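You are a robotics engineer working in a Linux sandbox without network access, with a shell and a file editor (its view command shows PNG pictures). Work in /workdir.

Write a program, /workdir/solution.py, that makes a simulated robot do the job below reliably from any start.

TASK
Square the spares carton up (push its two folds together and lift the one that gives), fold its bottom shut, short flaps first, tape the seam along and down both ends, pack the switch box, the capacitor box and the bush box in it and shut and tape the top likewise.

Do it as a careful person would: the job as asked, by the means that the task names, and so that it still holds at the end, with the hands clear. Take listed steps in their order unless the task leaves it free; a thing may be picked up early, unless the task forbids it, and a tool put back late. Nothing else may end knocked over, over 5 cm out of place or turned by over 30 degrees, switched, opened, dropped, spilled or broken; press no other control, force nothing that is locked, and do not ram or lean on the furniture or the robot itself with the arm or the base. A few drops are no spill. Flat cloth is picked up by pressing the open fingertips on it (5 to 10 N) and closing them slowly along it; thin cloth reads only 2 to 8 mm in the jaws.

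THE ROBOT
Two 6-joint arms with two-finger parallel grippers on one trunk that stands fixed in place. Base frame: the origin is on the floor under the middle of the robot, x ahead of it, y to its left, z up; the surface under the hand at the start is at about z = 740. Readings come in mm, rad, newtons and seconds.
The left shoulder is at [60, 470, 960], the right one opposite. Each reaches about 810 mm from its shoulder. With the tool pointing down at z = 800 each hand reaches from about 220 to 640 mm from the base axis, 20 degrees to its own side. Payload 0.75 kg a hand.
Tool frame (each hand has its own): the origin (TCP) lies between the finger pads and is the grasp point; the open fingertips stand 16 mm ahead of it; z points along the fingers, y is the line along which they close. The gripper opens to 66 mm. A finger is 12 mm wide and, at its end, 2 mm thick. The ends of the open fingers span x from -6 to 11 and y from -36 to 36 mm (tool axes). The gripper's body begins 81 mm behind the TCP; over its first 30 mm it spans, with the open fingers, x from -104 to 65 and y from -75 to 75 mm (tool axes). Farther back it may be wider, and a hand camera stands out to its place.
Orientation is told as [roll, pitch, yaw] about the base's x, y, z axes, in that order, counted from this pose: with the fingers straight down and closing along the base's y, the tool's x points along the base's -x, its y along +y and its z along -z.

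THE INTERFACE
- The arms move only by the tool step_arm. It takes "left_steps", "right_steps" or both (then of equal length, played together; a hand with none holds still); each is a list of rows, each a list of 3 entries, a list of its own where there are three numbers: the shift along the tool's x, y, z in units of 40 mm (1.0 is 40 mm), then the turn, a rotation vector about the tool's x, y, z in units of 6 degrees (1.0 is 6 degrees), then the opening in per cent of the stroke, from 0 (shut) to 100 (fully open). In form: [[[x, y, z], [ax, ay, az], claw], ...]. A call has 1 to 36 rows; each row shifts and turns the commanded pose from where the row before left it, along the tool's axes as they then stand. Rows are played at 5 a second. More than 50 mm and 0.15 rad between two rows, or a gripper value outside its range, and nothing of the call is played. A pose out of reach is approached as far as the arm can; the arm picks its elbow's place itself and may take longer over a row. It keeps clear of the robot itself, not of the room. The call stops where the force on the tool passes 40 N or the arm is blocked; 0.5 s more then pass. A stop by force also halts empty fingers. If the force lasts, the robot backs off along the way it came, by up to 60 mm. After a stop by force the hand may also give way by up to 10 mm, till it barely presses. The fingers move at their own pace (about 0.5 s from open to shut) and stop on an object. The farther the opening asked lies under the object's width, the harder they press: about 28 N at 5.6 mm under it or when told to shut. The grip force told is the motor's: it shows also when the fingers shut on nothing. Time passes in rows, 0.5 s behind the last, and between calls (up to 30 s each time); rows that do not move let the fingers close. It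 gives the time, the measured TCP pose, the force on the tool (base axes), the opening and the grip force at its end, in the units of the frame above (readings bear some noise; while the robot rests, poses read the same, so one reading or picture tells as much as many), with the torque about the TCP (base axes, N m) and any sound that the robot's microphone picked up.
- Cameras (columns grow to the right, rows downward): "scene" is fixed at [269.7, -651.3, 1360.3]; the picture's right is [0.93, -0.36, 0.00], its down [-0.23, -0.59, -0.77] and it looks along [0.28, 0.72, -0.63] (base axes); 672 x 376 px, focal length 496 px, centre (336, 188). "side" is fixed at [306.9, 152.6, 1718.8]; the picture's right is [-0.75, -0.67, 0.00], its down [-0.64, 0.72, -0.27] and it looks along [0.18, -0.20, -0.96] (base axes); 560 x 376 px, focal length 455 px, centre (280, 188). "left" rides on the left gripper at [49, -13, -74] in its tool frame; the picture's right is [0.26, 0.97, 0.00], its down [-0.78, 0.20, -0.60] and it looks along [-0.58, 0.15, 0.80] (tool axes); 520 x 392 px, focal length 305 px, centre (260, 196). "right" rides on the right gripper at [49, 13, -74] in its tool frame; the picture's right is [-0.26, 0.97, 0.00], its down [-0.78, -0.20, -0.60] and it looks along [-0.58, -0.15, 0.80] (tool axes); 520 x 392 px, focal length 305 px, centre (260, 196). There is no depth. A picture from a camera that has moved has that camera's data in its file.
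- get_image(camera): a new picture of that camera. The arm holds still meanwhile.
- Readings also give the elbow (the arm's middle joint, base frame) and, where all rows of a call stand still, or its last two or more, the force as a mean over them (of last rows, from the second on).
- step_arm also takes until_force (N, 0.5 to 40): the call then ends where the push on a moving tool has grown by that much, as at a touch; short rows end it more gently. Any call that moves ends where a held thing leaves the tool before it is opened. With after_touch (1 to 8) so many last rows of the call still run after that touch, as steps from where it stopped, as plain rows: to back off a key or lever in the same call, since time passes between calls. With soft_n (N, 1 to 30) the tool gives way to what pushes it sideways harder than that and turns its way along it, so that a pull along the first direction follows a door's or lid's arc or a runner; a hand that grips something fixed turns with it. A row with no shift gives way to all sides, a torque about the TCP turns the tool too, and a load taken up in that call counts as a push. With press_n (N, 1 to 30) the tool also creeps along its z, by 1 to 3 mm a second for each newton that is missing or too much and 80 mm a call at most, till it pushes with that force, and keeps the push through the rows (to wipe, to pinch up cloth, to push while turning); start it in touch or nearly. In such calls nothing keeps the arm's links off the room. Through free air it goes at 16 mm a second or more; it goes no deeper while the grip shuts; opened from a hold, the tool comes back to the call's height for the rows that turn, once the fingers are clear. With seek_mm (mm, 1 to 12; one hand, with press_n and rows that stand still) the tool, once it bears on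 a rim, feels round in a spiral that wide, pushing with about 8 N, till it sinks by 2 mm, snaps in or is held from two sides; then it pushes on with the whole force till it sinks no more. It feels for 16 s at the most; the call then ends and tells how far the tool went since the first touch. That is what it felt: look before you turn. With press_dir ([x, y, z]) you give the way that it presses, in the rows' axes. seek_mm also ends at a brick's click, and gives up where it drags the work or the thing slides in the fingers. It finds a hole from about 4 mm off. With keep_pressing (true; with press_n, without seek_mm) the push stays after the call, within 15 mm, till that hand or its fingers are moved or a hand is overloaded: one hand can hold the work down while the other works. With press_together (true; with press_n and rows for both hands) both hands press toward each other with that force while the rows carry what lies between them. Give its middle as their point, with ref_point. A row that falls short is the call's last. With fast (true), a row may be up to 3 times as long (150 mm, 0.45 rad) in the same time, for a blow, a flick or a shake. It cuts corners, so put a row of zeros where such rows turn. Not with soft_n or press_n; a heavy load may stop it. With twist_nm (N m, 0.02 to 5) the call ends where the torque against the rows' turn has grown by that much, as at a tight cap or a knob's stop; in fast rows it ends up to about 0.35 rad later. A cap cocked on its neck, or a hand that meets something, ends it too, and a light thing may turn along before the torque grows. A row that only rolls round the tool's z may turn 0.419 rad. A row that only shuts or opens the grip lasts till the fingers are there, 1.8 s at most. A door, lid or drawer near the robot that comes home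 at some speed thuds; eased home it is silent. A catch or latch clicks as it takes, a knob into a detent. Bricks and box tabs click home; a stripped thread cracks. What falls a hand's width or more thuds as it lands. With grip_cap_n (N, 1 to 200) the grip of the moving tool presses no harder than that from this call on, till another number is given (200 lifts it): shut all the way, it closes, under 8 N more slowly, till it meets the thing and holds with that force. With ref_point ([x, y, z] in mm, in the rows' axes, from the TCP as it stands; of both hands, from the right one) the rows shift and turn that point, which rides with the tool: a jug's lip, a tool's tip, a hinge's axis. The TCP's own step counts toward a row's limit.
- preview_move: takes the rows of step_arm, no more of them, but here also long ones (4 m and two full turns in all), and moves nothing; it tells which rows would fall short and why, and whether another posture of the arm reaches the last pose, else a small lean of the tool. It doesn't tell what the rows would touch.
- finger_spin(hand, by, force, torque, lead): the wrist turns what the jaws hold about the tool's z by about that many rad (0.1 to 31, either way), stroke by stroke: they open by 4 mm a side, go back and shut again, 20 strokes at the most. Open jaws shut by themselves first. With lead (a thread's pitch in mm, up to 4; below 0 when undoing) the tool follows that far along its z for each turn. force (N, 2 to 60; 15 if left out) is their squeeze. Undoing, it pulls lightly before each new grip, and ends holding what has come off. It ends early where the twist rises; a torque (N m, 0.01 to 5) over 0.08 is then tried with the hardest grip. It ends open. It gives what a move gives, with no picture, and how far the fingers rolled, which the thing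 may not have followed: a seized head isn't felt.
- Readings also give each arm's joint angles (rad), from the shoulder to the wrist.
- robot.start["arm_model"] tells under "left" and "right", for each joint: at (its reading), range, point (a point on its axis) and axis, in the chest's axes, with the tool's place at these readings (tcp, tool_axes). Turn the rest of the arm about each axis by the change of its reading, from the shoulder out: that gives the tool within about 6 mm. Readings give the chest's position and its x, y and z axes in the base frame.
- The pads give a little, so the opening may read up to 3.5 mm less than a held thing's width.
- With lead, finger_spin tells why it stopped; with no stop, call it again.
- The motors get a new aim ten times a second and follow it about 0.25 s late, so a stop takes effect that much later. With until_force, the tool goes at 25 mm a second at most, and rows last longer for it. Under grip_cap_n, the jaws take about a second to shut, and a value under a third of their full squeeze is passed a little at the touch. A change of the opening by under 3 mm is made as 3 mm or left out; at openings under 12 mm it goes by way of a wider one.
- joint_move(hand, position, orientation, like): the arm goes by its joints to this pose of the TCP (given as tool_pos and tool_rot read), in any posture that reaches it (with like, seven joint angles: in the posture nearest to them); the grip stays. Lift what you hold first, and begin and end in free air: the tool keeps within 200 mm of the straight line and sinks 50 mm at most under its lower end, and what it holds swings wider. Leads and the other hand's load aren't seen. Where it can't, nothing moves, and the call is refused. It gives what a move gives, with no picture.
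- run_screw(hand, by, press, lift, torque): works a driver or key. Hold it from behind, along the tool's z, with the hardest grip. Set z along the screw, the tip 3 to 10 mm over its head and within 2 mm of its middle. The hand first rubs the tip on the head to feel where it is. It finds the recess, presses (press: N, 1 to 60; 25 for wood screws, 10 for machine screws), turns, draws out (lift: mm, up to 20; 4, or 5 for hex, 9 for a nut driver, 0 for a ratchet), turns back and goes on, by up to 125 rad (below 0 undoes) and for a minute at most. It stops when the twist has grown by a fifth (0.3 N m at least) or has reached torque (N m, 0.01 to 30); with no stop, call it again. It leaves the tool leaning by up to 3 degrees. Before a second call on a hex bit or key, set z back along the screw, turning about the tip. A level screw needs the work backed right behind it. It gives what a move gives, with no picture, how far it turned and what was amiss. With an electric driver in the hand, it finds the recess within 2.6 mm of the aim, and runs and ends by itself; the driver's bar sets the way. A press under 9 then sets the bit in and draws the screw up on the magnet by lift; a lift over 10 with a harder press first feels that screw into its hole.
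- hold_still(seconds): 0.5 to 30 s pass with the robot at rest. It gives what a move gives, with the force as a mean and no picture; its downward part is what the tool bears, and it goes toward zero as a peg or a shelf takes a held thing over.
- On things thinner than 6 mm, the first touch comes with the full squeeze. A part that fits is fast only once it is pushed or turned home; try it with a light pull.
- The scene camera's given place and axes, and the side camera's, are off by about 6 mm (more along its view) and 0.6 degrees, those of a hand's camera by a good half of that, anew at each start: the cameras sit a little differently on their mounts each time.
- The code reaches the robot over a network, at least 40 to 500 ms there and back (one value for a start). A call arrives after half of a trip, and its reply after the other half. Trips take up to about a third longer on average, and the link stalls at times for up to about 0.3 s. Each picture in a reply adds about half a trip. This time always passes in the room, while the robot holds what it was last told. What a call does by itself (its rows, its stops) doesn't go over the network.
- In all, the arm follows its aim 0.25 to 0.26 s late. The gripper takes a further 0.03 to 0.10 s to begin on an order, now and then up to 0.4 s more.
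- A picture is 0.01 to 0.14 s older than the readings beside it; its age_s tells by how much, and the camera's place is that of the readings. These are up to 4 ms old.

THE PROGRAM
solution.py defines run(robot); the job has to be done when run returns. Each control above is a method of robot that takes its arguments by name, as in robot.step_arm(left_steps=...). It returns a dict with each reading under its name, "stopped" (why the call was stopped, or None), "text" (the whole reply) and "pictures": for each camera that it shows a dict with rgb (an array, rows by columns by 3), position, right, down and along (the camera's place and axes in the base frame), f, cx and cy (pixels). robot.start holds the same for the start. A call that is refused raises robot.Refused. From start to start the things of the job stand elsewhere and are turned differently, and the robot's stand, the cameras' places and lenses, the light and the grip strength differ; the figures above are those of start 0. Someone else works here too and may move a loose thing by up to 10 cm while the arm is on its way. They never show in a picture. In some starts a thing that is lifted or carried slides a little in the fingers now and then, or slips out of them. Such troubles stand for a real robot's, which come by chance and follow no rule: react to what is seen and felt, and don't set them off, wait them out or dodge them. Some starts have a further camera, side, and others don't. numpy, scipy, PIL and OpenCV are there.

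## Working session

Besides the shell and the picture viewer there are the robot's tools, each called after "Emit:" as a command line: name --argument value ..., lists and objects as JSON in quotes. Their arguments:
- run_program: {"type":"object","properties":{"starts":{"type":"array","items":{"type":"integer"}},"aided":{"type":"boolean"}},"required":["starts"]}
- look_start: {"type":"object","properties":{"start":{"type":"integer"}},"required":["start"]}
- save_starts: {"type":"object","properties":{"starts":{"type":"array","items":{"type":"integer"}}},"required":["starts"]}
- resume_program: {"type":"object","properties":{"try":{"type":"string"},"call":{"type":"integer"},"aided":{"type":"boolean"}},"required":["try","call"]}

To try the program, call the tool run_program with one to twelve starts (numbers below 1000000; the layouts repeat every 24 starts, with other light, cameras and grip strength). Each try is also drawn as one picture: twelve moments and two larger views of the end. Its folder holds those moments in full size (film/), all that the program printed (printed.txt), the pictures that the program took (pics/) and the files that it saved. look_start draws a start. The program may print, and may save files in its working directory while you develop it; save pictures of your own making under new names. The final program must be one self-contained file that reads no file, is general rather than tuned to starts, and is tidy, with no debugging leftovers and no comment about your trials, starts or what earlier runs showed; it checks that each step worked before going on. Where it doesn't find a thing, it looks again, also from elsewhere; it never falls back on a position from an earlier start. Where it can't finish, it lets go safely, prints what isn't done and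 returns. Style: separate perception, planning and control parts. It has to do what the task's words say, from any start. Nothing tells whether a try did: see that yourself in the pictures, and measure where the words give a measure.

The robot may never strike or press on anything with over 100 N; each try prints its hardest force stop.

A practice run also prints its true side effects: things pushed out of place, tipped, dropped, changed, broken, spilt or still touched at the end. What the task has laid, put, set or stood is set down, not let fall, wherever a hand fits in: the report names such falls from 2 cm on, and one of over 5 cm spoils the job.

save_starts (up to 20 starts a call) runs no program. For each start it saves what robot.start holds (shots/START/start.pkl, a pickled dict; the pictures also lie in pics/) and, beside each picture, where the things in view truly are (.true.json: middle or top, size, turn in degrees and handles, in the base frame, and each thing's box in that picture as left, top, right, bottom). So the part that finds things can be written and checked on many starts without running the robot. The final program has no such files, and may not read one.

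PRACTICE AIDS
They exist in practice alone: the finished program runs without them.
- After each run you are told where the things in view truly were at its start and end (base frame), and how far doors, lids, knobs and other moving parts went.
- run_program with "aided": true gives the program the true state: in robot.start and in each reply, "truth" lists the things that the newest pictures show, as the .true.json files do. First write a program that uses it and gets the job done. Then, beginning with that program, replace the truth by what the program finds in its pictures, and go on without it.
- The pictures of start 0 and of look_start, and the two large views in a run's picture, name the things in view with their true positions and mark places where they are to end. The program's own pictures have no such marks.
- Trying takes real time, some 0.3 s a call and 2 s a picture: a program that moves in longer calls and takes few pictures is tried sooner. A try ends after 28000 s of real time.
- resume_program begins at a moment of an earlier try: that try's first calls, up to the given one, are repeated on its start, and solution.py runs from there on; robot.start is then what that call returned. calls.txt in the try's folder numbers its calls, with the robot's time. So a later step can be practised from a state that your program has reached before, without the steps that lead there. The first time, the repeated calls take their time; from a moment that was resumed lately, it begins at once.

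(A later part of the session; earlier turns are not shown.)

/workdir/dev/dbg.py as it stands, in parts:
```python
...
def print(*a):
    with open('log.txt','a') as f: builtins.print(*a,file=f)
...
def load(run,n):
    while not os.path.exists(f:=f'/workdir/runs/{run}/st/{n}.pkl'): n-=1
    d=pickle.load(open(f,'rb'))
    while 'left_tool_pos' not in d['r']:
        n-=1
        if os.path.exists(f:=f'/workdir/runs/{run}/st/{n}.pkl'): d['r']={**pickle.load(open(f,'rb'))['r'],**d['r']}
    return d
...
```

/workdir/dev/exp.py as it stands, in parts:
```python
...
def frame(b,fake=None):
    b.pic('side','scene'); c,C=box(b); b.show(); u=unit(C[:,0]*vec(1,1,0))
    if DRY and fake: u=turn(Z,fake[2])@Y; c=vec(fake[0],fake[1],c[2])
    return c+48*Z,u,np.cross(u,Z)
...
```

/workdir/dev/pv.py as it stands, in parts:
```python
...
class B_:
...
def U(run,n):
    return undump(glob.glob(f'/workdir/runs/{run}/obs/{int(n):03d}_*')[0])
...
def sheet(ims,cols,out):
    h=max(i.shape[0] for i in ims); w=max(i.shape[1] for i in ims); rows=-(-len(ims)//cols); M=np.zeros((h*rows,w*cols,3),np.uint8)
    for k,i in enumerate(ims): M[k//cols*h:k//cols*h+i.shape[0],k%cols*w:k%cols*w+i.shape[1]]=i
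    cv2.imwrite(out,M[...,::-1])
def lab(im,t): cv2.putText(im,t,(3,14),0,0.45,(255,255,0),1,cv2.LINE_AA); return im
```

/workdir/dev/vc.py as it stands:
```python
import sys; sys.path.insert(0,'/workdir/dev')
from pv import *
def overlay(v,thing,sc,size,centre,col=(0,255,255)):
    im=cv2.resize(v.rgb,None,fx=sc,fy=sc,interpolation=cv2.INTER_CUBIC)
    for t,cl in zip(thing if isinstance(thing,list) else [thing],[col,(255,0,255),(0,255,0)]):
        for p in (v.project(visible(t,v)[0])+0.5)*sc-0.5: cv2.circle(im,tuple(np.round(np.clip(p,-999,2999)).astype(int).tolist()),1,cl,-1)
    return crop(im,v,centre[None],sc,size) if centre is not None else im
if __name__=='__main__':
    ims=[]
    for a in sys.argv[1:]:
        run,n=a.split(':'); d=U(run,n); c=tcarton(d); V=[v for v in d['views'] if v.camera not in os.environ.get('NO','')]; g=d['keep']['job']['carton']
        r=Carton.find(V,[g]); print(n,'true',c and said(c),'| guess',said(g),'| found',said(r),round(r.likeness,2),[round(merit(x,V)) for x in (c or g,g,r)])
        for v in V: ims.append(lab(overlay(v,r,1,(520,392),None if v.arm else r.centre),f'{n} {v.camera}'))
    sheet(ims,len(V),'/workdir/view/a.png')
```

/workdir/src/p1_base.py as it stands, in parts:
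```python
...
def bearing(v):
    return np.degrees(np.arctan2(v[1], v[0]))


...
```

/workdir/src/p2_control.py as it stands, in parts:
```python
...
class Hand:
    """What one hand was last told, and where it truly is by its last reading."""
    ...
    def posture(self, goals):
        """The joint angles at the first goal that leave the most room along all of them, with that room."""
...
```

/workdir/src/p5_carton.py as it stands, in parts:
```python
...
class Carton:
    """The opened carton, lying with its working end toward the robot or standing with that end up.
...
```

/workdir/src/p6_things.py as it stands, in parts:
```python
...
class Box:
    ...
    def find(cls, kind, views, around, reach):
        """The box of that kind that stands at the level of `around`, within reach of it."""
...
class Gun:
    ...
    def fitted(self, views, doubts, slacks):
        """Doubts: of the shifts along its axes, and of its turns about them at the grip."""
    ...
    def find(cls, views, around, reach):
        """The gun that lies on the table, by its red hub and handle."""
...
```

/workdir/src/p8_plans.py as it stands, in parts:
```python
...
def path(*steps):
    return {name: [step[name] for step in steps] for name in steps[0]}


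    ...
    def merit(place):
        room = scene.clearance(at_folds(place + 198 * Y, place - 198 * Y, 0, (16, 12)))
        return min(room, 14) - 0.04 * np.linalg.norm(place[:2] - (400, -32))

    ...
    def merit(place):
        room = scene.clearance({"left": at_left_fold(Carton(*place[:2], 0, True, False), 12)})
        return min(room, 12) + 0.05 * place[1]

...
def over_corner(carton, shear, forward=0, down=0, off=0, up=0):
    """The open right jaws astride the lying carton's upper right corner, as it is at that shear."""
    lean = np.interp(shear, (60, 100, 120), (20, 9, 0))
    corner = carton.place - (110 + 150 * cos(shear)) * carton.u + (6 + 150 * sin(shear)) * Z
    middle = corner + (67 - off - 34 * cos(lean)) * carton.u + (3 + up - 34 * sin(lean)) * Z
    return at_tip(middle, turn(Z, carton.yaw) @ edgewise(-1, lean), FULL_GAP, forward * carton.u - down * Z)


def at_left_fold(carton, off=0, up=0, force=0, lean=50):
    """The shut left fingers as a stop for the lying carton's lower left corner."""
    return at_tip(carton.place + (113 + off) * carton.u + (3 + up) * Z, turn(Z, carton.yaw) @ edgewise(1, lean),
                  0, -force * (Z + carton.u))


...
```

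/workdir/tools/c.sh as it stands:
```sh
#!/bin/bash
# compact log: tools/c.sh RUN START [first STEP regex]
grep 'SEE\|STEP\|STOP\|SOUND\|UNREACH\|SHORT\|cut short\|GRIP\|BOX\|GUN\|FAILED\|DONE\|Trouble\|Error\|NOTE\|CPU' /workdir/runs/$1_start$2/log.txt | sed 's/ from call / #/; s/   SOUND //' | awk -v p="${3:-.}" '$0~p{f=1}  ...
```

```bash
cd /workdir; tools/c.sh 081 4 "free the tape" | head -42; echo; sed -n '/STEP pack the capacitor/,/was moved/p' runs/081_start12/log.txt | cut -c1-120;  echo; sed -n '/STEP pack the capacitor/,/was moved/p' runs/081_start15/log.txt | cut -c1-120
```

```text
STEP free the tape gun from the cloth #151 t354
GUN [465 -241] 137.2 0.31 snag 7 err [-141 174]
  cut short: the tape gun was moved
SEE [387 -108] yaw 54.5 up sh 90.1 [87 87 53 51]   L0.28 err [-1 0 1 0] [0 0 2 -1]
STEP free the tape gun from the cloth #162 t381
GUN [608 -413] 1.4 0.33 snag 7 err [1 2]
  cut short: the tape gun was moved
SEE [387 -108] yaw 54.4 up sh 90.1 [87 87 53 51]   L0.28 err [-1 0 1 0] [0 0 2 -1]
STEP free the tape gun from the cloth #173 t401
GUN [607 -415] 0.7 0.33 snag 7 err [1 0]
GUN [565 -395] 1.9 0.34 snag -9 err [1 0]
SEE [387 -108] yaw 54.5 up sh 90.1 [87 87 53 51]   L0.28 err [0 0 1 0] [0 0 2 -1]
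STEP tape the seam #191 t449
GUN [564 -397] 1.3 0.33 snag -9 err [0 -2]
   STOPPED stopped in row 3 (right hand): the held thing left the tool; the commanded pose is now the measured one
GRIP [-2 0 19] [1 -8 0] 0.32
      2 heard: rip
heard: rip, rip
heard: rip, rip, rip
      3 heard: rip
heard: snap
SEE [387 -110] yaw 54.5 up sh 90.1 [90 90 90 90]  TAPED L0.23 err [0 -2 0 0] [0 0 0 0]
STEP turn the carton to face the robot #241 t573
SEE [416 -28] yaw 1.6 up sh 90.1 [90 90 90 90]  TAPED L0.21 err [-2 -1 0 0] [0 0 0 0]
STEP lay the carton over #255 t600
SEE [457 -27] yaw 2.2 lying sh 90.0 [0 0 0 0] closed  L0.20 err [-2 0 0 0] [0 0 0 0]
STEP stand the carton up #271 t636
   SHORT right hand out of reach, approached as far as the arm can: row 13 (row 13: the arm can't take that pose from this posture; short by 4.0 mm an
SEE [360 -18] yaw 13.1 up sh 90.0 [1 -1 -1 3] closed  L0.26 err [-3 -1 0 0] [1 0 -2 2]
STEP spread the long flaps #289 t675
SEE [359 -22] yaw 10.7 up sh 90.0 [1 -2 -50 -52] closed  L0.30 err [-1 0 1 0] [1 0 0 1]
STEP spread the short flaps #303 t707
SEE [355 -23] yaw 9.8 up sh 90.0 [-53 -53 -50 -52] closed  L0.31 err [-2 -1 0 0] [0 0 0 1]
STEP pack the switch box #317 t739
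BOX switch box [511 302 779] 115 0.48 err [-2 0 -1] 0
BOX switch box [328 -26 782] 10 0.38 err [-2 -2 3] 0
SEE [354 -23] yaw 9.9 up sh 90.0 [-53 -54 -50 -52] closed  L0.32 err [-2 -1 0 0] [0 -1 0 1]
STEP pack the capacitor box #334 t778
BOX capacitor box [353 238 777] 108 0.48 err [-3 -1 -1] 1
BOX capacitor box [320 31 780] 10 0.41 err [-1 -1 -1] 0
SEE [354 -23] yaw 9.8 up sh 90.0 [-53 -53 -50 -52] closed  L0.32 err [-2 0 0 0] [0 0 0 0]
STEP pack the bush box #351 t815

STEP pack the capacitor box from call 343 t774
pack the capacitor box
#344 785s |l [345 283 902] e[-1 -1 -2] F[3 -2 -1] |r [343 -330 1000] e[3 0 0] F[2 0 0] || [367 -20 790] y12 w[0 0 100] a
#345 787s |l [344 247 839] e[-2 1 -3] F[-3 1 1] || [367 -20 790] y12 w[0 0 100] a90 B[90 90 90 -] T[-53 - -56 -56]
BOX capacitor box [347 271 776] 90 0.49 err [4 0 -2] -1
#347 790s |l [352 279 787] e[6 -4 14] F[-9 6 31] || [367 -20 790] y12 w[0 0 100] a90 B[90 90 90 -] T[-53 - -56 -56]
#348 792s |l [361 279 787] e[14 -4 14] F[-1 2 25] || [367 -20 790] y12 w[0 0 100] a90 B[90 90 90 -] T[-53 - -56 -56]
  cut short: the capacitor box is not square in the jaws
#349 793s |l [362 278 788] e[1 -1 1] F[0 -1 0] |r [345 -332 1000] e[2 -1 0] F[1 0 0] || [367 -20 790] y12 w[0 0 100] a90
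#350 798s |l [359 280 970] e[-2 1 -3] F[0 0 -2] |r [347 -337 1081] e[2 -2 -3] F[-2 1 -2] || [367 -20 790] y12 w[0 0 100]
#351 804s |l [419 156 1013] e[-2 0 -1] F[-4 3 -1] |r [424 -196 1015] e[3 0 0] F[-5 -3 -1] || [367 -20 790] y12 w[0 0 100
SEE [366 -20] yaw 11.6 up sh 90.0 [-57 -57 -55 -54] closed  L0.30 err [-1 0 -1 0] [-1 -1 -2 -1]
STEP pack the capacitor box from call 355 t804
pack the capacitor box
#356 816s |l [346 283 901] e[0 0 -3] F[3 -2 0] |r [343 -330 1000] e[3 0 0] F[2 2 2] || [367 -20 790] y12 w[0 0 100] a90 
#357 817s |l [345 247 839] e[-2 0 -2] F[-2 2 0] || [367 -20 790] y12 w[0 0 100] a90 B[90 90 90 -] T[-53 - -56 -56]
BOX capacitor box [384 262 776] 87 0.44 err [3 0 -2] -1
  cut short: the capacitor box was moved
STEP pack the capacitor box from call 365 t830
pack the capacitor box
#366 841s |l [385 273 902] e[0 -1 -1] F[3 -1 0] |r [344 -330 1000] e[4 0 0] F[3 2 0] || [367 -20 790] y12 w[0 0 100] a90
#367 843s |l [381 236 839] e[-1 0 -1] F[-2 2 0] || [367 -20 790] y12 w[0 0 100] a90 B[90 90 90 -] T[-53 - -56 -56]
BOX capacitor box [384 262 775] 88 0.49 err [3 0 -3] -1
#369 846s |l [389 271 784] e[4 -3 12] F[-8 4 25] || [367 -20 790] y12 w[0 0 100] a90 B[90 90 90 -] T[-53 - -56 -56]
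#370 848s |l [394 269 784] e[9 -5 12] F[-3 1 20] || [367 -20 790] y12 w[0 0 100] a90 B[90 90 90 -] T[-53 - -56 -56]
#371 854s |l [340 31 810] e[-1 -1 0] F[-2 2 0] || [367 -20 790] y12 w[0 0 100] a90 B[90 90 90 90] T[-53 -53 -56 -56]
#372 856s |l [342 30 792] e[1 -2 12] F[-2 2 12] || [367 -20 790] y12 w[0 0 100] a90 B[90 90 90 90] T[-53 -53 -56 -55]
#373 858s |l [342 31 782] e[1 -1 2] F[2 -2 6] || [367 -20 790] y12 w[0 0 100] a90 B[90 90 90 90] T[-53 -53 -56 -55]
#374 860s |l [342 12 949] e[-3 -1 -1] F[-4 7 -2] || [367 -20 790] y12 w[0 0 100] a90 B[90 90 90 90] T[-53 -53 -56 -55]
BOX capacitor box [333 33 780] 11 0.44 err [2 0 -1] -1
#378 866s |l [420 156 1013] e[-1 0 -2] F[4 -4 1] |r [424 -198 1014] e[3 -1 0] F[-4 -2 -1] || [367 -20 790] y12 w[0 0 100
SEE [366 -20] yaw 11.6 up sh 90.0 [-57 -57 -55 -54] closed  L0.31 err [-1 0 -1 0] [-1 -1 -2 -1]
STEP pack the bush box from call 382 t866
pack the bush box
#383 878s |l [429 289 898] e[-1 -1 -1] F[2 -1 0] |r [343 -330 999] e[3 0 -1] F[4 2 1] || [367 -20 790] y12 w[0 0 100] a9
#384 880s |l [430 252 836] e[-2 0 -1] F[-3 2 0] || [367 -20 790] y12 w[0 0 100] a90 B[90 90 90 -] T[-53 - -56 -55]
BOX bush box [435 272 772] 88 0.49 err [4 -1 -2] -1
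#386 883s |l [434 284 768] e[-1 0 -1] F[0 0 2] || [367 -20 790] y12 w[0 0 100] a90 B[90 90 90 -] T[-53 -53 -56 -55]
#387 885s |l [435 284 768] e[0 0 -1] F[-1 0 4] || [367 -20 790] y12 w[0 0 100] a90 B[90 90 90 -] T[-53 -53 -56 -55]
#388 891s |l [361 -78 806] e[-2 -2 0] F[2 0 0] || [367 -20 790] y12 w[0 0 100] a90 B[90 90 90 90] T[-53 -53 -56 -55]
#389 893s |l [361 -78 778] e[-3 -2 2] F[-2 3 3] || [367 -20 790] y12 w[0 0 100] a90 B[90 90 90 90] T[-53 -53 -56 -55]
#390 894s |l [360 -78 778] e[-3 -2 2] F[1 0 2] || [367 -20 790] y12 w[0 0 100] a90 B[90 90 90 90] T[-53 -53 -56 -55]
#391 896s |l [355 -47 941] e[-3 2 -5] F[0 0 -2] || [367 -20 790] y12 w[0 0 100] a90 B[90 90 90 90] T[-53 -53 -56 -55]
BOX bush box [349 -82 776] 11 0.33 err [0 1 -1] -1
#395 903s |l [419 155 1012] e[-1 -1 -2] F[5 -3 1] |r [423 -197 1015] e[2 -1 0] F[-4 -2 -2] || [367 -20 790] y12 w[0 0 10
SEE [366 -20] yaw 11.6 up sh 90.0 [-57 -56 -55 -54] closed  L0.31 err [0 -1 -1 0] [-1 -1 -2 -1]
STEP fold the short flaps from call 399 t903
fold the short flaps
#400 914s |l [347 181 939] e[-1 0 -1] F[4 -2 0] |r [433 -213 941] e[4 0 1] F[3 2 0] || [367 -20 790] y12 w[0 0 100] a90 
#405 917s |l [345 184 873] e[-2 -2 -3] F[1 0 2] |r [432 -216 876] e[2 1 0] F[-1 0 2] || [367 -20 790] y12 w[0 0 100] a90
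#406 924s |l [372 56 811] e[-1 -4 -1] F[2 -8 8] |r [406 -91 813] e[2 1 0] F[-3 5 11] || [369 -22 790] y13 w[0 0 100] a90
#408 935s |l [372 53 876] e[-2 -2 -2] F[3 -4 -1] |r [405 -87 878] e[2 0 0] F[0 0 -2] || [369 -22 790] y14 w[0 0 100] a90
#409 937s |l [372 55 945] e[-2 0 -3] F[0 -1 -1] |r [405 -87 948] e[2 0 0] F[-1 0 -2] || [369 -22 790] y14 w[0 0 100] a90
#410 942s |l [419 156 1011] e[-2 1 -3] F[-5 3 -1] |r [423 -196 1015] e[2 1 1] F[-3 -1 -1] || [369 -22 790] y13 w[0 0 100
SEE [369 -22] yaw 12.8 up sh 90.0 [81 82 -54 -54] closed  L0.32 err [0 0 0 0] [1 1 -1 -1]
STEP fold the long flaps from call 414 t942
fold the long flaps
#415 954s |l [523 25 944] e[0 1 0] F[-7 5 0] |r [215 -66 948] e[3 0 2] F[1 2 0] || [369 -22 790] y14 w[0 0 100] a90 B[90
#420 960s |l [484 18 900] e[7 5 2] F[6 -2 1] |r [257 -55 900] e[-2 0 1] F[-4 -3 0] || [369 -21 790] y15 w[0 0 100] a90 B
#421 962s |l [434 6 907] e[6 4 0] F[9 0 0] |r [309 -47 908] e[2 -3 -1] F[-9 -7 1] || [370 -20 790] y19 w[0 0 100] a90 B[
#422 965s |l [432 6 906] e[7 5 1] F[9 0 1] |r [313 -47 907] e[3 -4 0] F[-10 -5 4] || [370 -20 790] y19 w[0 0 100] a90 B[
#423 967s |l [430 5 905] e[7 5 1] F[9 3 1] |r [315 -46 906] e[2 -3 0] F[-8 -4 3] || [370 -20 790] y19 w[0 0 100] a90 B[9
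#424 969s |l [423 3 904] e[3 3 0] F[8 1 2] |r [318 -45 904] e[3 -3 -1] F[-6 -4 2] || [369 -21 790] y19 w[0 0 100] a90 B[
#425 972s |l [401 -7 897] e[-14 -6 -4] F[4 0 0] |r [328 -46 901] e[8 -5 -3] F[-5 -4 2] || [368 -24 790] y20 w[0 0 100] a
#426 975s |l [385 8 850] e[-2 -3 0] F[-1 1 12] |r [348 -50 852] e[0 4 0] F[1 3 8] || [368 -24 790] y20 w[0 0 100] a90 B[
#428 986s |l [385 12 936] e[-2 1 -5] F[-1 2 -3] |r [349 -52 943] e[1 1 1] F[1 1 -2] || [368 -24 790] y20 w[0 0 100] a90 
#429 993s |l [421 154 1012] e[-2 0 -2] F[-5 2 -1] |r [424 -198 1016] e[1 0 2] F[-2 0 -1] || [368 -24 790] y20 w[0 0 100]
SEE [367 -24] yaw 19.8 up sh 90.0 [87 87 51 52] closed  L0.27 err [-1 0 0 0] [0 0 0 1]
STEP turn the carton for taping from call 433 t993
turn the carton for taping
#434 1006s |l [330 70 900] e[-4 1 -3] F[-2 4 0] |r [403 -115 904] e[2 1 1] F[0 0 1] || [368 -24 790] y20 w[0 0 100] a90 
#439 1010s |l [332 66 850] e[-2 -2 -1] F[1 -1 2] |r [404 -114 853] e[4 1 2] F[1 0 1] || [366 -24 790] y21 w[0 0 100] a90
#440 1012s |l [335 60 847] e[-3 4 -4] F[-6 12 3] |r [402 -109 851] e[6 -6 0] F[-2 -12 1] || [367 -25 790] y22 w[0 0 100]
#441 1016s |l [313 -57 848] e[-4 3 -3] F[-10 12 2] |r [462 -159 852] e[7 -2 1] F[2 -7 -1] || [388 -109 790] y56 w[0 0 10
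#442 1018s |l [303 -51 895] e[-2 1 -5] F[0 0 -3] |r [468 -163 900] e[1 1 -1] F[0 0 -2] || [388 -109 790] y56 w[0 0 100] 
#443 1024s |l [437 67 1014] e[-4 -1 -1] F[-4 3 -2] |r [444 -284 1015] e[3 0 0] F[-1 0 2] || [388 -109 790] y56 w[0 0 100
SEE [387 -109] yaw 55.7 up sh 90.0 [87 87 53 52] closed  L0.28 err [-1 0 -1 0] [0 0 2 1]
STEP tape the seam from call 447 t1024
tape the seam
#448 1034s |r [376 -355 804] e[2 2 -2] F[-2 0 1] || [388 -109 790] y56 w[0 0 100] a90 B[90 - - 90] T[51 51 87 87]
GUN [572 -377] 3.8 0.3 snag -22 err [-4 -1]
#452 1040s |r [385 -354 760] e[2 2 -1] F[-1 0 2] || [388 -109 790] y56 w[0 0 100] a90 B[90 90 - 90] T[51 51 87 87]
#453 1043s |r [387 -356 759] e[4 0 -2] F[-2 0 0] o22 || [388 -109 790] y56 w[0 0 100] a90 B[90 90 - 90] T[51 51 87 87]
#454 1046s |r [385 -354 805] e[2 3 -1] F[2 1 -6] o22 || [388 -109 790] y56 w[0 0 100] a90 B[90 90 - 90] T[51 51 87 87]
#455 1048s |r [385 -354 805] e[2 2 -1] F[2 0 -5] o22 || [388 -109 790] y56 w[0 0 100] a90 B[90 90 - 90] T[51 51 87 87]
#456 1049s |r [385 -356 853] e[2 0 -3] F[1 2 -7] o22 || [388 -109 790] y56 w[0 0 100] a90 B[90 90 - 90] T[51 51 87 87]
#457 1052s |l [316 -67 934] e[-5 -2 -2] F[1 -5 0] || [388 -109 790] y56 w[0 0 100] a90 B[90 90 - 90] T[51 51 87 87]
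#462 1058s |l [315 -68 855] e[-6 -3 2] F[-2 5 20] || [388 -109 790] y56 w[0 0 100] a90 B[90 - - 90] T[90 90 90 90]
#463 1066s |r [568 -223 1045] e[1 0 0] F[-5 -1 -5] o22 || [388 -109 790] y56 w[0 0 100] a90 B[90 - - 90] T[90 90 90 90]
#464 1067s |r [553 -211 970] e[2 0 1] F[1 0 -2] o22 || [388 -109 790] y56 w[0 0 100] a90 B[90 - - 90] T[90 90 90 90]
GRIP [0 2 1] [-1 1 0] 0.26
   SOUND heard: rip
#469 1072s |r [526 -186 968] e[4 2 2] F[1 -4 -6] o23 || [388 -109 790] y56 w[0 0 100] a90 B[- - - -] T[90 90 90 90]
   SOUND heard: snap, rip
#470 1074s |r [525 -190 1002] e[4 1 -2] F[6 -4 -8] o23 || [388 -109 790] y56 w[0 0 100] a90 B[- - - -] T[90 90 90 90]
   SOUND heard: rip
#471 1078s |r [501 -176 1044] e[2 1 -2] F[6 1 -4] o22 || [388 -109 790] y56 w[0 0 100] a90 B[- - - -] T[90 90 90 90]
   SOUND heard: rip
#472 1079s |r [499 -174 1038] e[0 0 1] F[0 -1 2] o22 || [388 -109 790] y56 w[0 0 100] a90 B[- - - -] T[90 90 90 90]
   SOUND heard: rip, rip, rip
#473 1083s |r [406 -108 1040] e[0 0 0] F[4 2 1] o22 || [388 -109 790] y56 w[0 0 100] a90 B[- - - -] T[90 90 90 90]
#474 1086s |l [237 -8 928] e[-2 0 -3] F[0 -5 0] || [388 -109 790] y56 w[0 0 100] a90 B[- - - -] T[90 90 90 90]
#475 1091s |l [454 42 905] e[-2 1 0] F[-3 2 0] || [388 -109 790] y56 w[0 0 100] a90 B[- - - -] T[90 90 90 90]
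   SOUND heard: rip, rip, rip
#476 1096s |r [245 2 1014] e[2 0 3] F[1 -4 4] o22 || [388 -109 790] y56 w[0 0 100] a90 B[- - - -] T[90 90 90 90]
#477 1099s |l [395 -40 850] e[-4 1 -2] F[-5 7 16] || [388 -109 790] y56 w[0 0 100] a90 B[- - - -] T[90 90 90 90]
   SOUND heard: rip
#478 1102s |r [184 39 979] e[-3 -1 -9] F[1 -5 -4] o22 || [388 -109 790] y56 w[0 0 100] a90 B[- - - -] T[90 90 90 90]
#479 1106s |r [168 60 959] e[2 1 3] F[0 0 -2] o22 || [388 -109 790] y56 w[0 0 100] a90 B[- - - -] T[90 90 90 90]
#480 1107s |l [395 -40 849] e[-5 1 -2] F[-2 5 19] || [388 -109 790] y56 w[0 0 100] a90 B[- - - -] T[90 90 90 90]
   SOUND heard: rip
#481 1108s |r [180 48 959] e[2 2 1] F[-4 3 -2] o24 || [389 -110 790] y56 w[0 0 100] a90 B[- - - -] T[90 90 90 90]
   SOUND heard: rip, snap, rip
#482 1112s |r [183 44 922] e[2 2 -4] F[-5 8 -6] o23 || [389 -110 790] y56 w[0 0 100] a90 B[- - - -] T[90 90 90 90]
   SOUND heard: snap
#483 1115s |r [226 13 962] e[3 1 -2] F[-2 7 -6] o23 || [389 -110 790] y56 w[0 0 100] a90 B[- - - -] T[90 90 90 90]
#484 1117s |r [246 -2 979] e[1 2 -2] F[-1 6 -7] o23 || [389 -110 790] y56 w[0 0 100] a90 B[- - - -] T[90 90 90 90]
#485 1122s |r [279 -26 1153] e[1 -1 -4] F[-1 0 -6] o22 || [389 -110 790] y56 w[0 0 100] a90 B[- - - -] T[90 90 90 90]
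#486 1124s |l [453 42 912] e[-3 0 -7] F[2 -1 -2] || [389 -110 790] y56 w[0 0 100] a90 B[- - - -] T[90 90 90 90]
#487 1127s |r [420 -119 1133] e[1 -2 -1] F[-4 -2 -6] o22 || [389 -110 790] y56 w[0 0 100] a90 B[- - - -] T[90 90 90 90]
#488 1134s |r [376 -354 854] e[2 3 -2] F[0 1 -1] o22 || [389 -110 790] y56 w[0 0 100] a90 B[- - - -] T[90 90 90 90]
#489 1136s |r [376 -355 794] e[2 2 -2] F[-3 0 -3] o22 || [389 -110 790] y56 w[0 0 100] a90 B[- - - -] T[90 90 90 90]
#490 1138s |r [380 -353 763] e[5 4 2] F[-2 -2 -1] o22 || [389 -110 790] y56 w[0 0 100] a90 B[- - - -] T[90 90 90 90]
#491 1140s |r [379 -355 760] e[4 2 -1] F[-2 0 2] || [389 -110 790] y56 w[0 0 100] a90 B[- - - -] T[90 90 90 90]
#492 1141s |r [378 -355 812] e[3 1 1] F[2 1 -3] || [389 -110 790] y56 w[0 0 100] a90 B[- - - -] T[90 90 90 90]
#493 1146s |l [147 21 993] e[-2 0 -3] F[0 -4 0] |r [476 -364 998] e[3 2 1] F[-5 0 -2] || [389 -110 790] y56 w[0 0 100] a
SEE [387 -111] yaw 55.8 up sh 90.0 [90 90 90 90] closed TAPED L0.21 err [-2 -1 -1 0] [0 0 0 0]
DONE t1146
CPU 216 MB 319

STEP pack the capacitor box from call 289 t659
pack the capacitor box
#290 669s |l [421 297 901] e[0 -1 -3] F[4 -2 -1] |r [342 -327 994] e[2 3 -6] F[3 1 0] || [367 -18 790] y9 w[0 0 100] a90
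#291 670s |l [414 262 840] e[1 -1 -1] F[0 1 2] || [367 -18 790] y9 w[0 0 100] a90 B[90 90 90 -] T[-53 - -57 -58]
BOX capacitor box [419 287 776] 76 0.48 err [0 0 -2] -1
#293 674s |l [431 293 788] e[9 -6 15] F[-7 2 26] || [367 -18 790] y9 w[0 0 100] a90 B[90 90 90 -] T[-53 -57 -57 -58]
#294 676s |l [438 292 788] e[16 -6 15] F[-1 1 22] || [367 -18 790] y9 w[0 0 100] a90 B[90 90 90 -] T[-53 -57 -57 -58]
  cut short: the capacitor box is not square in the jaws
#295 677s |l [440 291 789] e[2 -1 1] F[-1 0 -2] |r [343 -325 989] e[2 3 -5] F[1 1 1] || [367 -18 790] y9 w[0 0 100] a90 
#296 682s |l [439 292 969] e[0 0 -5] F[-1 0 -2] |r [345 -327 1068] e[2 1 -6] F[1 0 -2] || [367 -18 790] y9 w[0 0 100] a9
#297 688s |l [421 159 1011] e[0 1 -4] F[-4 3 -2] |r [300 -90 1005] e[-1 1 -5] F[-2 -3 -1] || [367 -18 790] y9 w[0 0 100]
SEE [367 -18] yaw 9.2 up sh 90.0 [-57 -59 -54 -57] closed  L0.33 err [0 0 1 0] [0 -2 -1 1]
STEP pack the capacitor box from call 301 t688
pack the capacitor box
#302 699s |l [423 298 900] e[1 -1 -4] F[4 -2 0] |r [342 -328 995] e[2 2 -5] F[2 2 1] || [367 -18 790] y9 w[0 0 100] a90 
#303 701s |l [414 263 839] e[0 0 -2] F[0 0 2] || [367 -18 790] y9 w[0 0 100] a90 B[90 90 90 -] T[-53 - -57 -58]
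BOX capacitor box [458 281 776] 73 0.43 err [-1 0 -2] -1
  cut short: the capacitor box was moved
STEP pack the capacitor box from call 311 t713
pack the capacitor box
#312 724s |l [462 292 899] e[1 -1 -4] F[0 0 1] |r [343 -329 995] e[3 1 -5] F[4 2 0] || [367 -18 790] y9 w[0 0 100] a90 B
#313 725s |l [451 258 838] e[0 0 -3] F[0 0 1] || [367 -18 790] y9 w[0 0 100] a90 B[90 90 90 -] T[-53 - -57 -58]
BOX capacitor box [458 282 776] 73 0.48 err [0 1 -2] 0
#315 729s |l [466 291 785] e[5 -3 12] F[-8 4 22] || [367 -18 790] y9 w[0 0 100] a90 B[90 90 90 -] T[-53 -57 -57 -58]
#316 731s |l [468 289 783] e[6 -4 11] F[-3 0 20] || [367 -18 790] y9 w[0 0 100] a90 B[90 90 90 -] T[-53 -57 -57 -58]
#317 737s |l [343 32 811] e[0 -3 1] F[0 -1 0] || [367 -18 790] y9 w[0 0 100] a90 B[90 90 90 90] T[-53 -57 -57 -58]
#318 739s |l [344 32 790] e[0 -3 10] F[-2 4 12] || [367 -18 790] y9 w[0 0 100] a90 B[90 90 90 90] T[-53 -57 -57 -58]
#319 741s |l [344 32 783] e[1 -3 3] F[-2 2 9] || [367 -18 790] y9 w[0 0 100] a90 B[90 90 90 90] T[-53 -57 -57 -58]
#320 743s |l [346 17 948] e[-1 1 -2] F[-4 7 -2] || [367 -18 790] y9 w[0 0 100] a90 B[90 90 90 90] T[-53 -57 -57 -58]
BOX capacitor box [334 34 780] 7 0.28 err [1 -1 -1] 0
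#324 750s |l [422 157 1010] e[1 -1 -4] F[5 -4 1] |r [300 -92 1006] e[-1 -1 -4] F[-2 -3 -1] || [367 -18 790] y9 w[0 0 100
SEE [367 -18] yaw 9.2 up sh 90.0 [-56 -59 -54 -57] closed  L0.34 err [0 -1 1 0] [0 -2 -1 1]
STEP pack the bush box from call 328 t750
pack the bush box
#329 761s |l [503 283 896] e[-1 -1 -4] F[-2 0 1] |r [343 -328 995] e[3 2 -5] F[3 2 0] || [367 -18 790] y9 w[0 0 100] a90
#330 763s |l [496 249 836] e[-1 1 -2] F[0 0 2] || [367 -18 790] y9 w[0 0 100] a90 B[90 90 90 -] T[-53 -57 -57 -58]
BOX bush box [515 265 773] 78 0.42 err [-1 0 -1] 0
  cut short: the bush box was moved
```

```bash
cd /workdir; awk '/STEP tape the seam/{k++} k==1' runs/081_start17/log.txt | sed -n '/GRIP/,/SEE/p' | cut -c1-92 | tail -22; echo;  awk '/STEP tape the seam/{k++} k==1' runs/081_start13/log.txt | sed -n '/GRIP/,/SEE/p' | cut -c1-92 | tail -22 | head -12; grep GRIP runs/081_start1[37]/log.txt; cat dev/tr.py
```

```text
#179 392s |l [399 -37 923] e[-1 2 -2] F[-3 4 16] || [385 -106 864] y54 w[0 0 -100] a90 B[90 
   SOUND heard: rip
#180 396s |r [184 46 1056] e[-7 -2 -14] F[1 -6 -5] o22 || [385 -106 864] y54 w[0 0 -100] a90
#181 399s |r [170 68 1039] e[0 -2 0] F[0 1 -3] o22 || [385 -106 864] y54 w[0 0 -100] a90 B[9
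#182 400s |l [399 -37 923] e[-1 1 -2] F[0 1 17] || [385 -106 864] y54 w[0 0 -100] a90 B[90 9
   SOUND heard: rip
#183 402s |r [185 56 1040] e[3 0 0] F[-4 2 -2] o24 || [385 -106 864] y54 w[0 0 -100] a90 B[9
   SOUND heard: rip
#184 405s |r [188 49 1002] e[5 0 -6] F[-4 8 -6] o24 || [385 -106 864] y54 w[0 0 -100] a90 B[
   SOUND heard: snap
#185 408s |r [230 16 1044] e[4 -1 -3] F[-2 8 -4] o24 || [385 -106 864] y54 w[0 0 -100] a90 B
#186 410s |r [250 2 1062] e[2 0 -3] F[-2 7 -4] o24 || [385 -106 864] y54 w[0 0 -100] a90 B[9
#187 415s |r [279 -22 1236] e[-3 -1 -3] F[-2 -2 -6] o22 || [385 -106 864] y54 w[0 0 -100] a9
#188 418s |l [456 43 988] e[-1 0 -5] F[0 0 -2] || [385 -104 864] y54 w[0 0 -100] a90 B[90 90
#189 420s |r [424 -118 1213] e[-1 -2 -4] F[-4 -4 -8] o22 || [385 -104 864] y54 w[0 0 -100] a
#190 428s |r [371 -321 850] e[-1 0 -6] F[-1 0 -2] o22 || [385 -104 864] y54 w[0 0 -100] a90 
#191 429s |r [370 -321 791] e[-2 0 -5] F[-1 0 -2] o22 || [385 -104 864] y54 w[0 0 -100] a90 
#192 431s |r [372 -322 759] e[0 0 -2] F[-2 -2 -1] o22 || [385 -104 864] y54 w[0 0 -100] a90 
#193 433s |r [372 -321 759] e[0 0 -2] F[-2 -2 1] || [385 -104 864] y54 w[0 0 -100] a90 B[90 
#194 434s |r [371 -323 808] e[-1 -1 -3] F[2 0 -2] || [385 -104 864] y54 w[0 0 -100] a90 B[90
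#195 439s |l [149 26 1067] e[0 3 -3] F[1 -5 1] |r [471 -362 1068] e[-1 0 -2] F[-5 1 -2] || [
SEE [385 -107] yaw 54.8 up sh 89.8 [90 90 90 90]  TAPED L0.21 err [0 -3 1 0] [0 0 0 0]

#181 386s |l [396 -37 924] e[-5 1 -1] F[-2 4 16] || [386 -109 864] y55 w[0 0 -100] a90 B[90 
   SOUND heard: rip
#182 390s |r [187 44 1053] e[-4 -2 -16] F[1 -5 -5] o22 || [386 -109 864] y55 w[0 0 -100] a90
#183 393s |r [171 65 1035] e[1 -1 -2] F[0 1 -2] o22 || [386 -109 864] y55 w[0 0 -100] a90 B[
#184 394s |l [395 -37 923] e[-5 1 -2] F[-1 2 18] || [386 -109 864] y55 w[0 0 -100] a90 B[90 
   SOUND heard: rip
#185 396s |r [184 53 1036] e[2 1 -3] F[-6 5 -3] o23 || [386 -109 864] y55 w[0 0 -100] a90 B[
   SOUND heard: rip
#186 399s |r [184 47 1000] e[0 0 -7] F[-6 8 -6] o23 || [387 -110 864] y55 w[0 0 -100] a90 B[
   SOUND heard: snap
#187 402s |r [229 18 1040] e[2 1 -5] F[-2 7 -3] o23 || [387 -110 864] y55 w[0 0 -100] a90 B[
#188 404s |r [249 3 1055] e[1 2 -8] F[-3 8 -5] o23 || [387 -110 864] y55 w[0 0 -100] a90 B[9
runs/081_start13/log.txt:GRIP [0 -1 5] [-1 0 0] 0.3
runs/081_start13/log.txt:GRIP [0 0 7] [-1 -1 0] 0.33
runs/081_start17/log.txt:GRIP [4 -3 5] [0 0 -1] 0.26
runs/081_start17/log.txt:GRIP [5 -1 -1] [-1 1 0] 0.26
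"""true roller track: tr.py run from to"""
import sys; sys.path.insert(0,'/workdir/dev')
import os; os.chdir('/tmp')
from job import *
import builtins
P=builtins.print
run=sys.argv[1]; prev=None
for n in range(int(sys.argv[2]),int(sys.argv[3])+1):
    d=pickle.load(open(f'/workdir/runs/{run}/st/{n}.pkl','rb')); J=d['keep']['job']; r=d['r']
    if not J['held'] or r['t']==prev: continue
    prev=r['t']; h=d['hands']['right']; c=J['carton']; held=J['held']
    A=np.column_stack([c.u,c.v,Z]); g=held.moved(h['p'],h['R']); gp=g.pried(h['push'])
    arm=Arm(-1); want=held.moved(*arm.pose(h['q'])).pried(h['push'])
    lean=lambda G: np.degrees(np.arctan2(-G[:,0]@c.u,-G[2,0]))
    s=f"#{n} want{I((want.origin-c.top)@A)} l{lean(want.frame):.0f} push{I(h['push']@A)} model{I((gp.origin-c.top)@A)} l{lean(gp.frame):.0f} F{I(h['force']@A)}"
    class B: fresh={t['name'].replace('spares carton ','') for t in r.get('truth') or []}; truth=d['truth']
    t=true_gun(B,gp.frame); bx=box(B); top=bx[0]+48*Z if bx else c.top
    if t: s+=f"  TRUE{I((t[0]-top)@A)} l{lean(t[1]):.0f}"
    if bx: s+=f" box{I((top-c.top)@A)}"
    m=re.search(r'heard: ([^\n]*)',r.get('text',''))
    P(s,m.group(1) if m else '')
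```

```bash
cd /workdir; grep -h PLACES runs/07[48]_start*/log.txt runs/081_start*/log.txt | tr '\n' ' '; echo; grep -H "lying sh [34]" runs/07[48]_start*/log.txt runs/081_start*/log.txt | sed 's/runs.//; s/.log.txt:SEE//' | cut -c1-42 | tr '\n' '|'; echo; grep -H "lying sh [89].*\]   L" runs/07[48]_start*/log.txt runs/081_start*/log.txt | sed 's/runs.//; s/.log.txt:SEE//' | cut -c1-42 | uniq -w 12| tr '\n' '|'; cat > /tmp/r.py <<'EOF'
import sys; sys.path.insert(0,'/workdir/dev')
from dbg import *
import builtins; print=builtins.print
st=pickle.load(open('/workdir/shots/0/start.pkl','rb'))
R=Hand('right',-1,st); L=Hand('left',1,st)
print()
for x in (430,440,453,465):
    print(x,[(y,round(R.posture([over_corner(Carton(x,y,0,True,False),s) for s in (100,137)])[0],2)) for y in range(-100,-30,10)])
print('left fold',[(y,round(L.posture([at_left_fold(Carton(453,y,0,True,False))]*2)[0],2)) for y in range(-140,-30,10)])
EOF
cd /tmp; python3 /tmp/r.py | sed 's/np.float64//g'
```

```text
PLACES [376. -40. 740.] [453. -75. 740.] PLACES [388. -64. 740.] [ 453. -105.  740.] PLACES [400. -32. 740.] [453. -60. 740.] PLACES [376. -32. 740.] [453. -95. 740.] PLACES [400. -32. 740.] [453. -75. 740.] PLACES [400. -32. 740.] [453. -70. 740.] PLACES [388. -40. 740.] [453. -85. 740.] PLACES [400. -48. 740.] [453. -75. 740.] PLACES [400. -32. 740.] [453. -70. 740.] PLACES [400. -32. 740.] [453. -80. 740.] PLACES [400. -32. 740.] [453. -75. 740.] PLACES [388. -64. 740.] [ 453. -105.  740.] PLACES [400. -32. 740.] [453. -65. 740.] PLACES [400. -32. 740.] [453. -75. 740.] PLACES [376. -40. 740.] [453. -95. 740.] PLACES [400. -32. 740.] [453. -70. 740.] PLACES [400. -32. 740.] [453. -75. 740.] PLACES [400. -32. 740.] [453. -55. 740.] PLACES [400. -32. 740.] [453. -70. 740.] PLACES [376. -40.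 740.] [ 453. -100.  740.] PLACES [400. -32. 740.] [453. -45. 740.] PLACES [400. -64. 740.] [453. -80. 740.] 
074_start1 [454 -67] yaw 0.9 lying sh 41.0|074_start11 [450 -96] yaw 1.8 lying sh 42.|074_start19 [456 -54] yaw 0.8 lying sh 34.|074_start6 [452 -78] yaw 2.3 lying sh 43.1|074_start7 [450 -68] yaw 0.8 lying sh 34.7|074_start9 [453 -64] yaw 0.3 lying sh 34.2|078_start0 [454 -79] yaw 0.0 lying sh 34.3|078_start2 [453 -69] yaw 0.8 lying sh 34.9|078_start22 [453 -64] yaw 0.1 lying sh 34.|078_start3 [456 -74] yaw 1.5 lying sh 34.0|078_start31 [452 -70] yaw 1.1 lying sh 34.|078_start35 [454 -99] yaw 0.6 lying sh 44.|078_start5 [454 -60] yaw 0.8 lying sh 34.6|078_start8 [450 -69] yaw 1.2 lying sh 35.2|081_start10 [457 -90] yaw -0.3 lying sh 38|081_start12 [453 -65] yaw 0.6 lying sh 34.|081_start13 [453 -68] yaw 0.5 lying sh 34.|081_start14 [451 -50] yaw 0.7 lying sh 34.|081_start15 [453 -65] yaw 0.1 lying sh 34.|081_start17 [457 -80] yaw -0.5 lying sh 43|081_start18 [452 -41] yaw 0.3 lying sh 34.|081_start4 [450 -76] yaw 0.6 lying sh 34.9|
074_start1 [452 -79] yaw 0.0 lying sh 89.7|074_start11 [447 -110] yaw 0.3 lying sh 89|074_start19 [452 -69] yaw 0.5 lying sh 90.|074_start6 [449 -87] yaw 0.4 lying sh 91.2|074_start7 [445 -73] yaw 0.1 lying sh 90.4|074_start9 [449 -73] yaw -0.1 lying sh 89.|078_start0 [452 -93] yaw -1.3 lying sh 88.|078_start2 [449 -77] yaw -0.3 lying sh 90.|078_start22 [447 -70] yaw -0.8 lying sh 90|078_start3 [455 -82] yaw 2.0 lying sh 89.5|078_start31 [449 -80] yaw -0.4 lying sh 89|078_start35 [450 -109] yaw -0.5 lying sh 8|078_start5 [447 -64] yaw -1.0 lying sh 90.|078_start8 [448 -79] yaw 0.7 lying sh 89.7|081_start10 [457 -103] yaw -0.7 lying sh 8|081_start12 [452 -76] yaw 0.0 lying sh 89.|081_start13 [449 -85] yaw -0.5 lying sh 92|081_start14 [443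 -66] yaw 0.2 lying sh 89.|081_start15 [450 -79] yaw -0.8 lying sh 91|081_start17 [452 -84] yaw -1.8 lying sh 90|081_start18 [368 -148] yaw 0.0 lying sh 90|081_start4 [448 -89] yaw -0.2 lying sh 90.|
430 [(-100, (0.19)), (-90, (0.19)), (-80, (0.19)), (-70, (0.2)), (-60, (0.2)), (-50, (0.2)), (-40, (0.16))]
440 [(-100, (0.19)), (-90, (0.19)), (-80, (0.19)), (-70, (0.2)), (-60, (0.2)), (-50, (0.18)), (-40, (0.06))]
453 [(-100, (0.19)), (-90, (0.19)), (-80, (0.2)), (-70, (0.2)), (-60, (0.16)), (-50, (0.04)), (-40, (-0.03))]
465 [(-100, (0.19)), (-90, (0.19)), (-80, (0.2)), (-70, (0.15)), (-60, (0.03)), (-50, (-0.04)), (-40, (-0.2))]
left fold [(-140, (0.18)), (-130, (0.18)), (-120, (0.18)), (-110, (0.18)), (-100, (0.18)), (-90, (0.18)), (-80, (0.18)), (-70, (0.18)), (-60, (0.18)), (-50, (0.18)), (-40, (0.18))]
```

```bash
cd /workdir; ls runs/081_start4/obs | grep gun | tr '\n' ' '; cat > /tmp/g.py <<'EOF'
import sys; sys.path.insert(0,'/workdir/dev')
from vc import *
d=U('081_start4',155); b=B_(d); V=d['views']; g0=d['keep']['job']['gun']
g=Gun.find(V,g0.at(Gun.ROLL),140); k=g0.fitted(V,(10,10,0,0,0,5),(3,2,2))
for x in (g,k): print(I(x.origin),round(bearing(x.frame[:,0])),round(x.likeness,2),merit(x,V,1.5),[round(merit(x,[v],1.5)) for v in V])
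sheet([lab(overlay(v,[g,k],1,(520,392),None if v.arm else k.at(Gun.ROLL)),v.camera) for v in V],len(V),'/workdir/view/a.png')
EOF
cd /tmp; python3 /tmp/g.py
```

```text
155_confirm_gun.pkl 166_confirm_gun.pkl 177_confirm_gun.pkl 186_look_for_gun.pkl 195_confirm_gun.pkl 420_confirm_gun.pkl [465 -241 769] 137 0.31 57.75035804748535 [7, 22, 29]
[607 -415 769] 0 0.35 69.0423201751709 [7, 26, 37]
```

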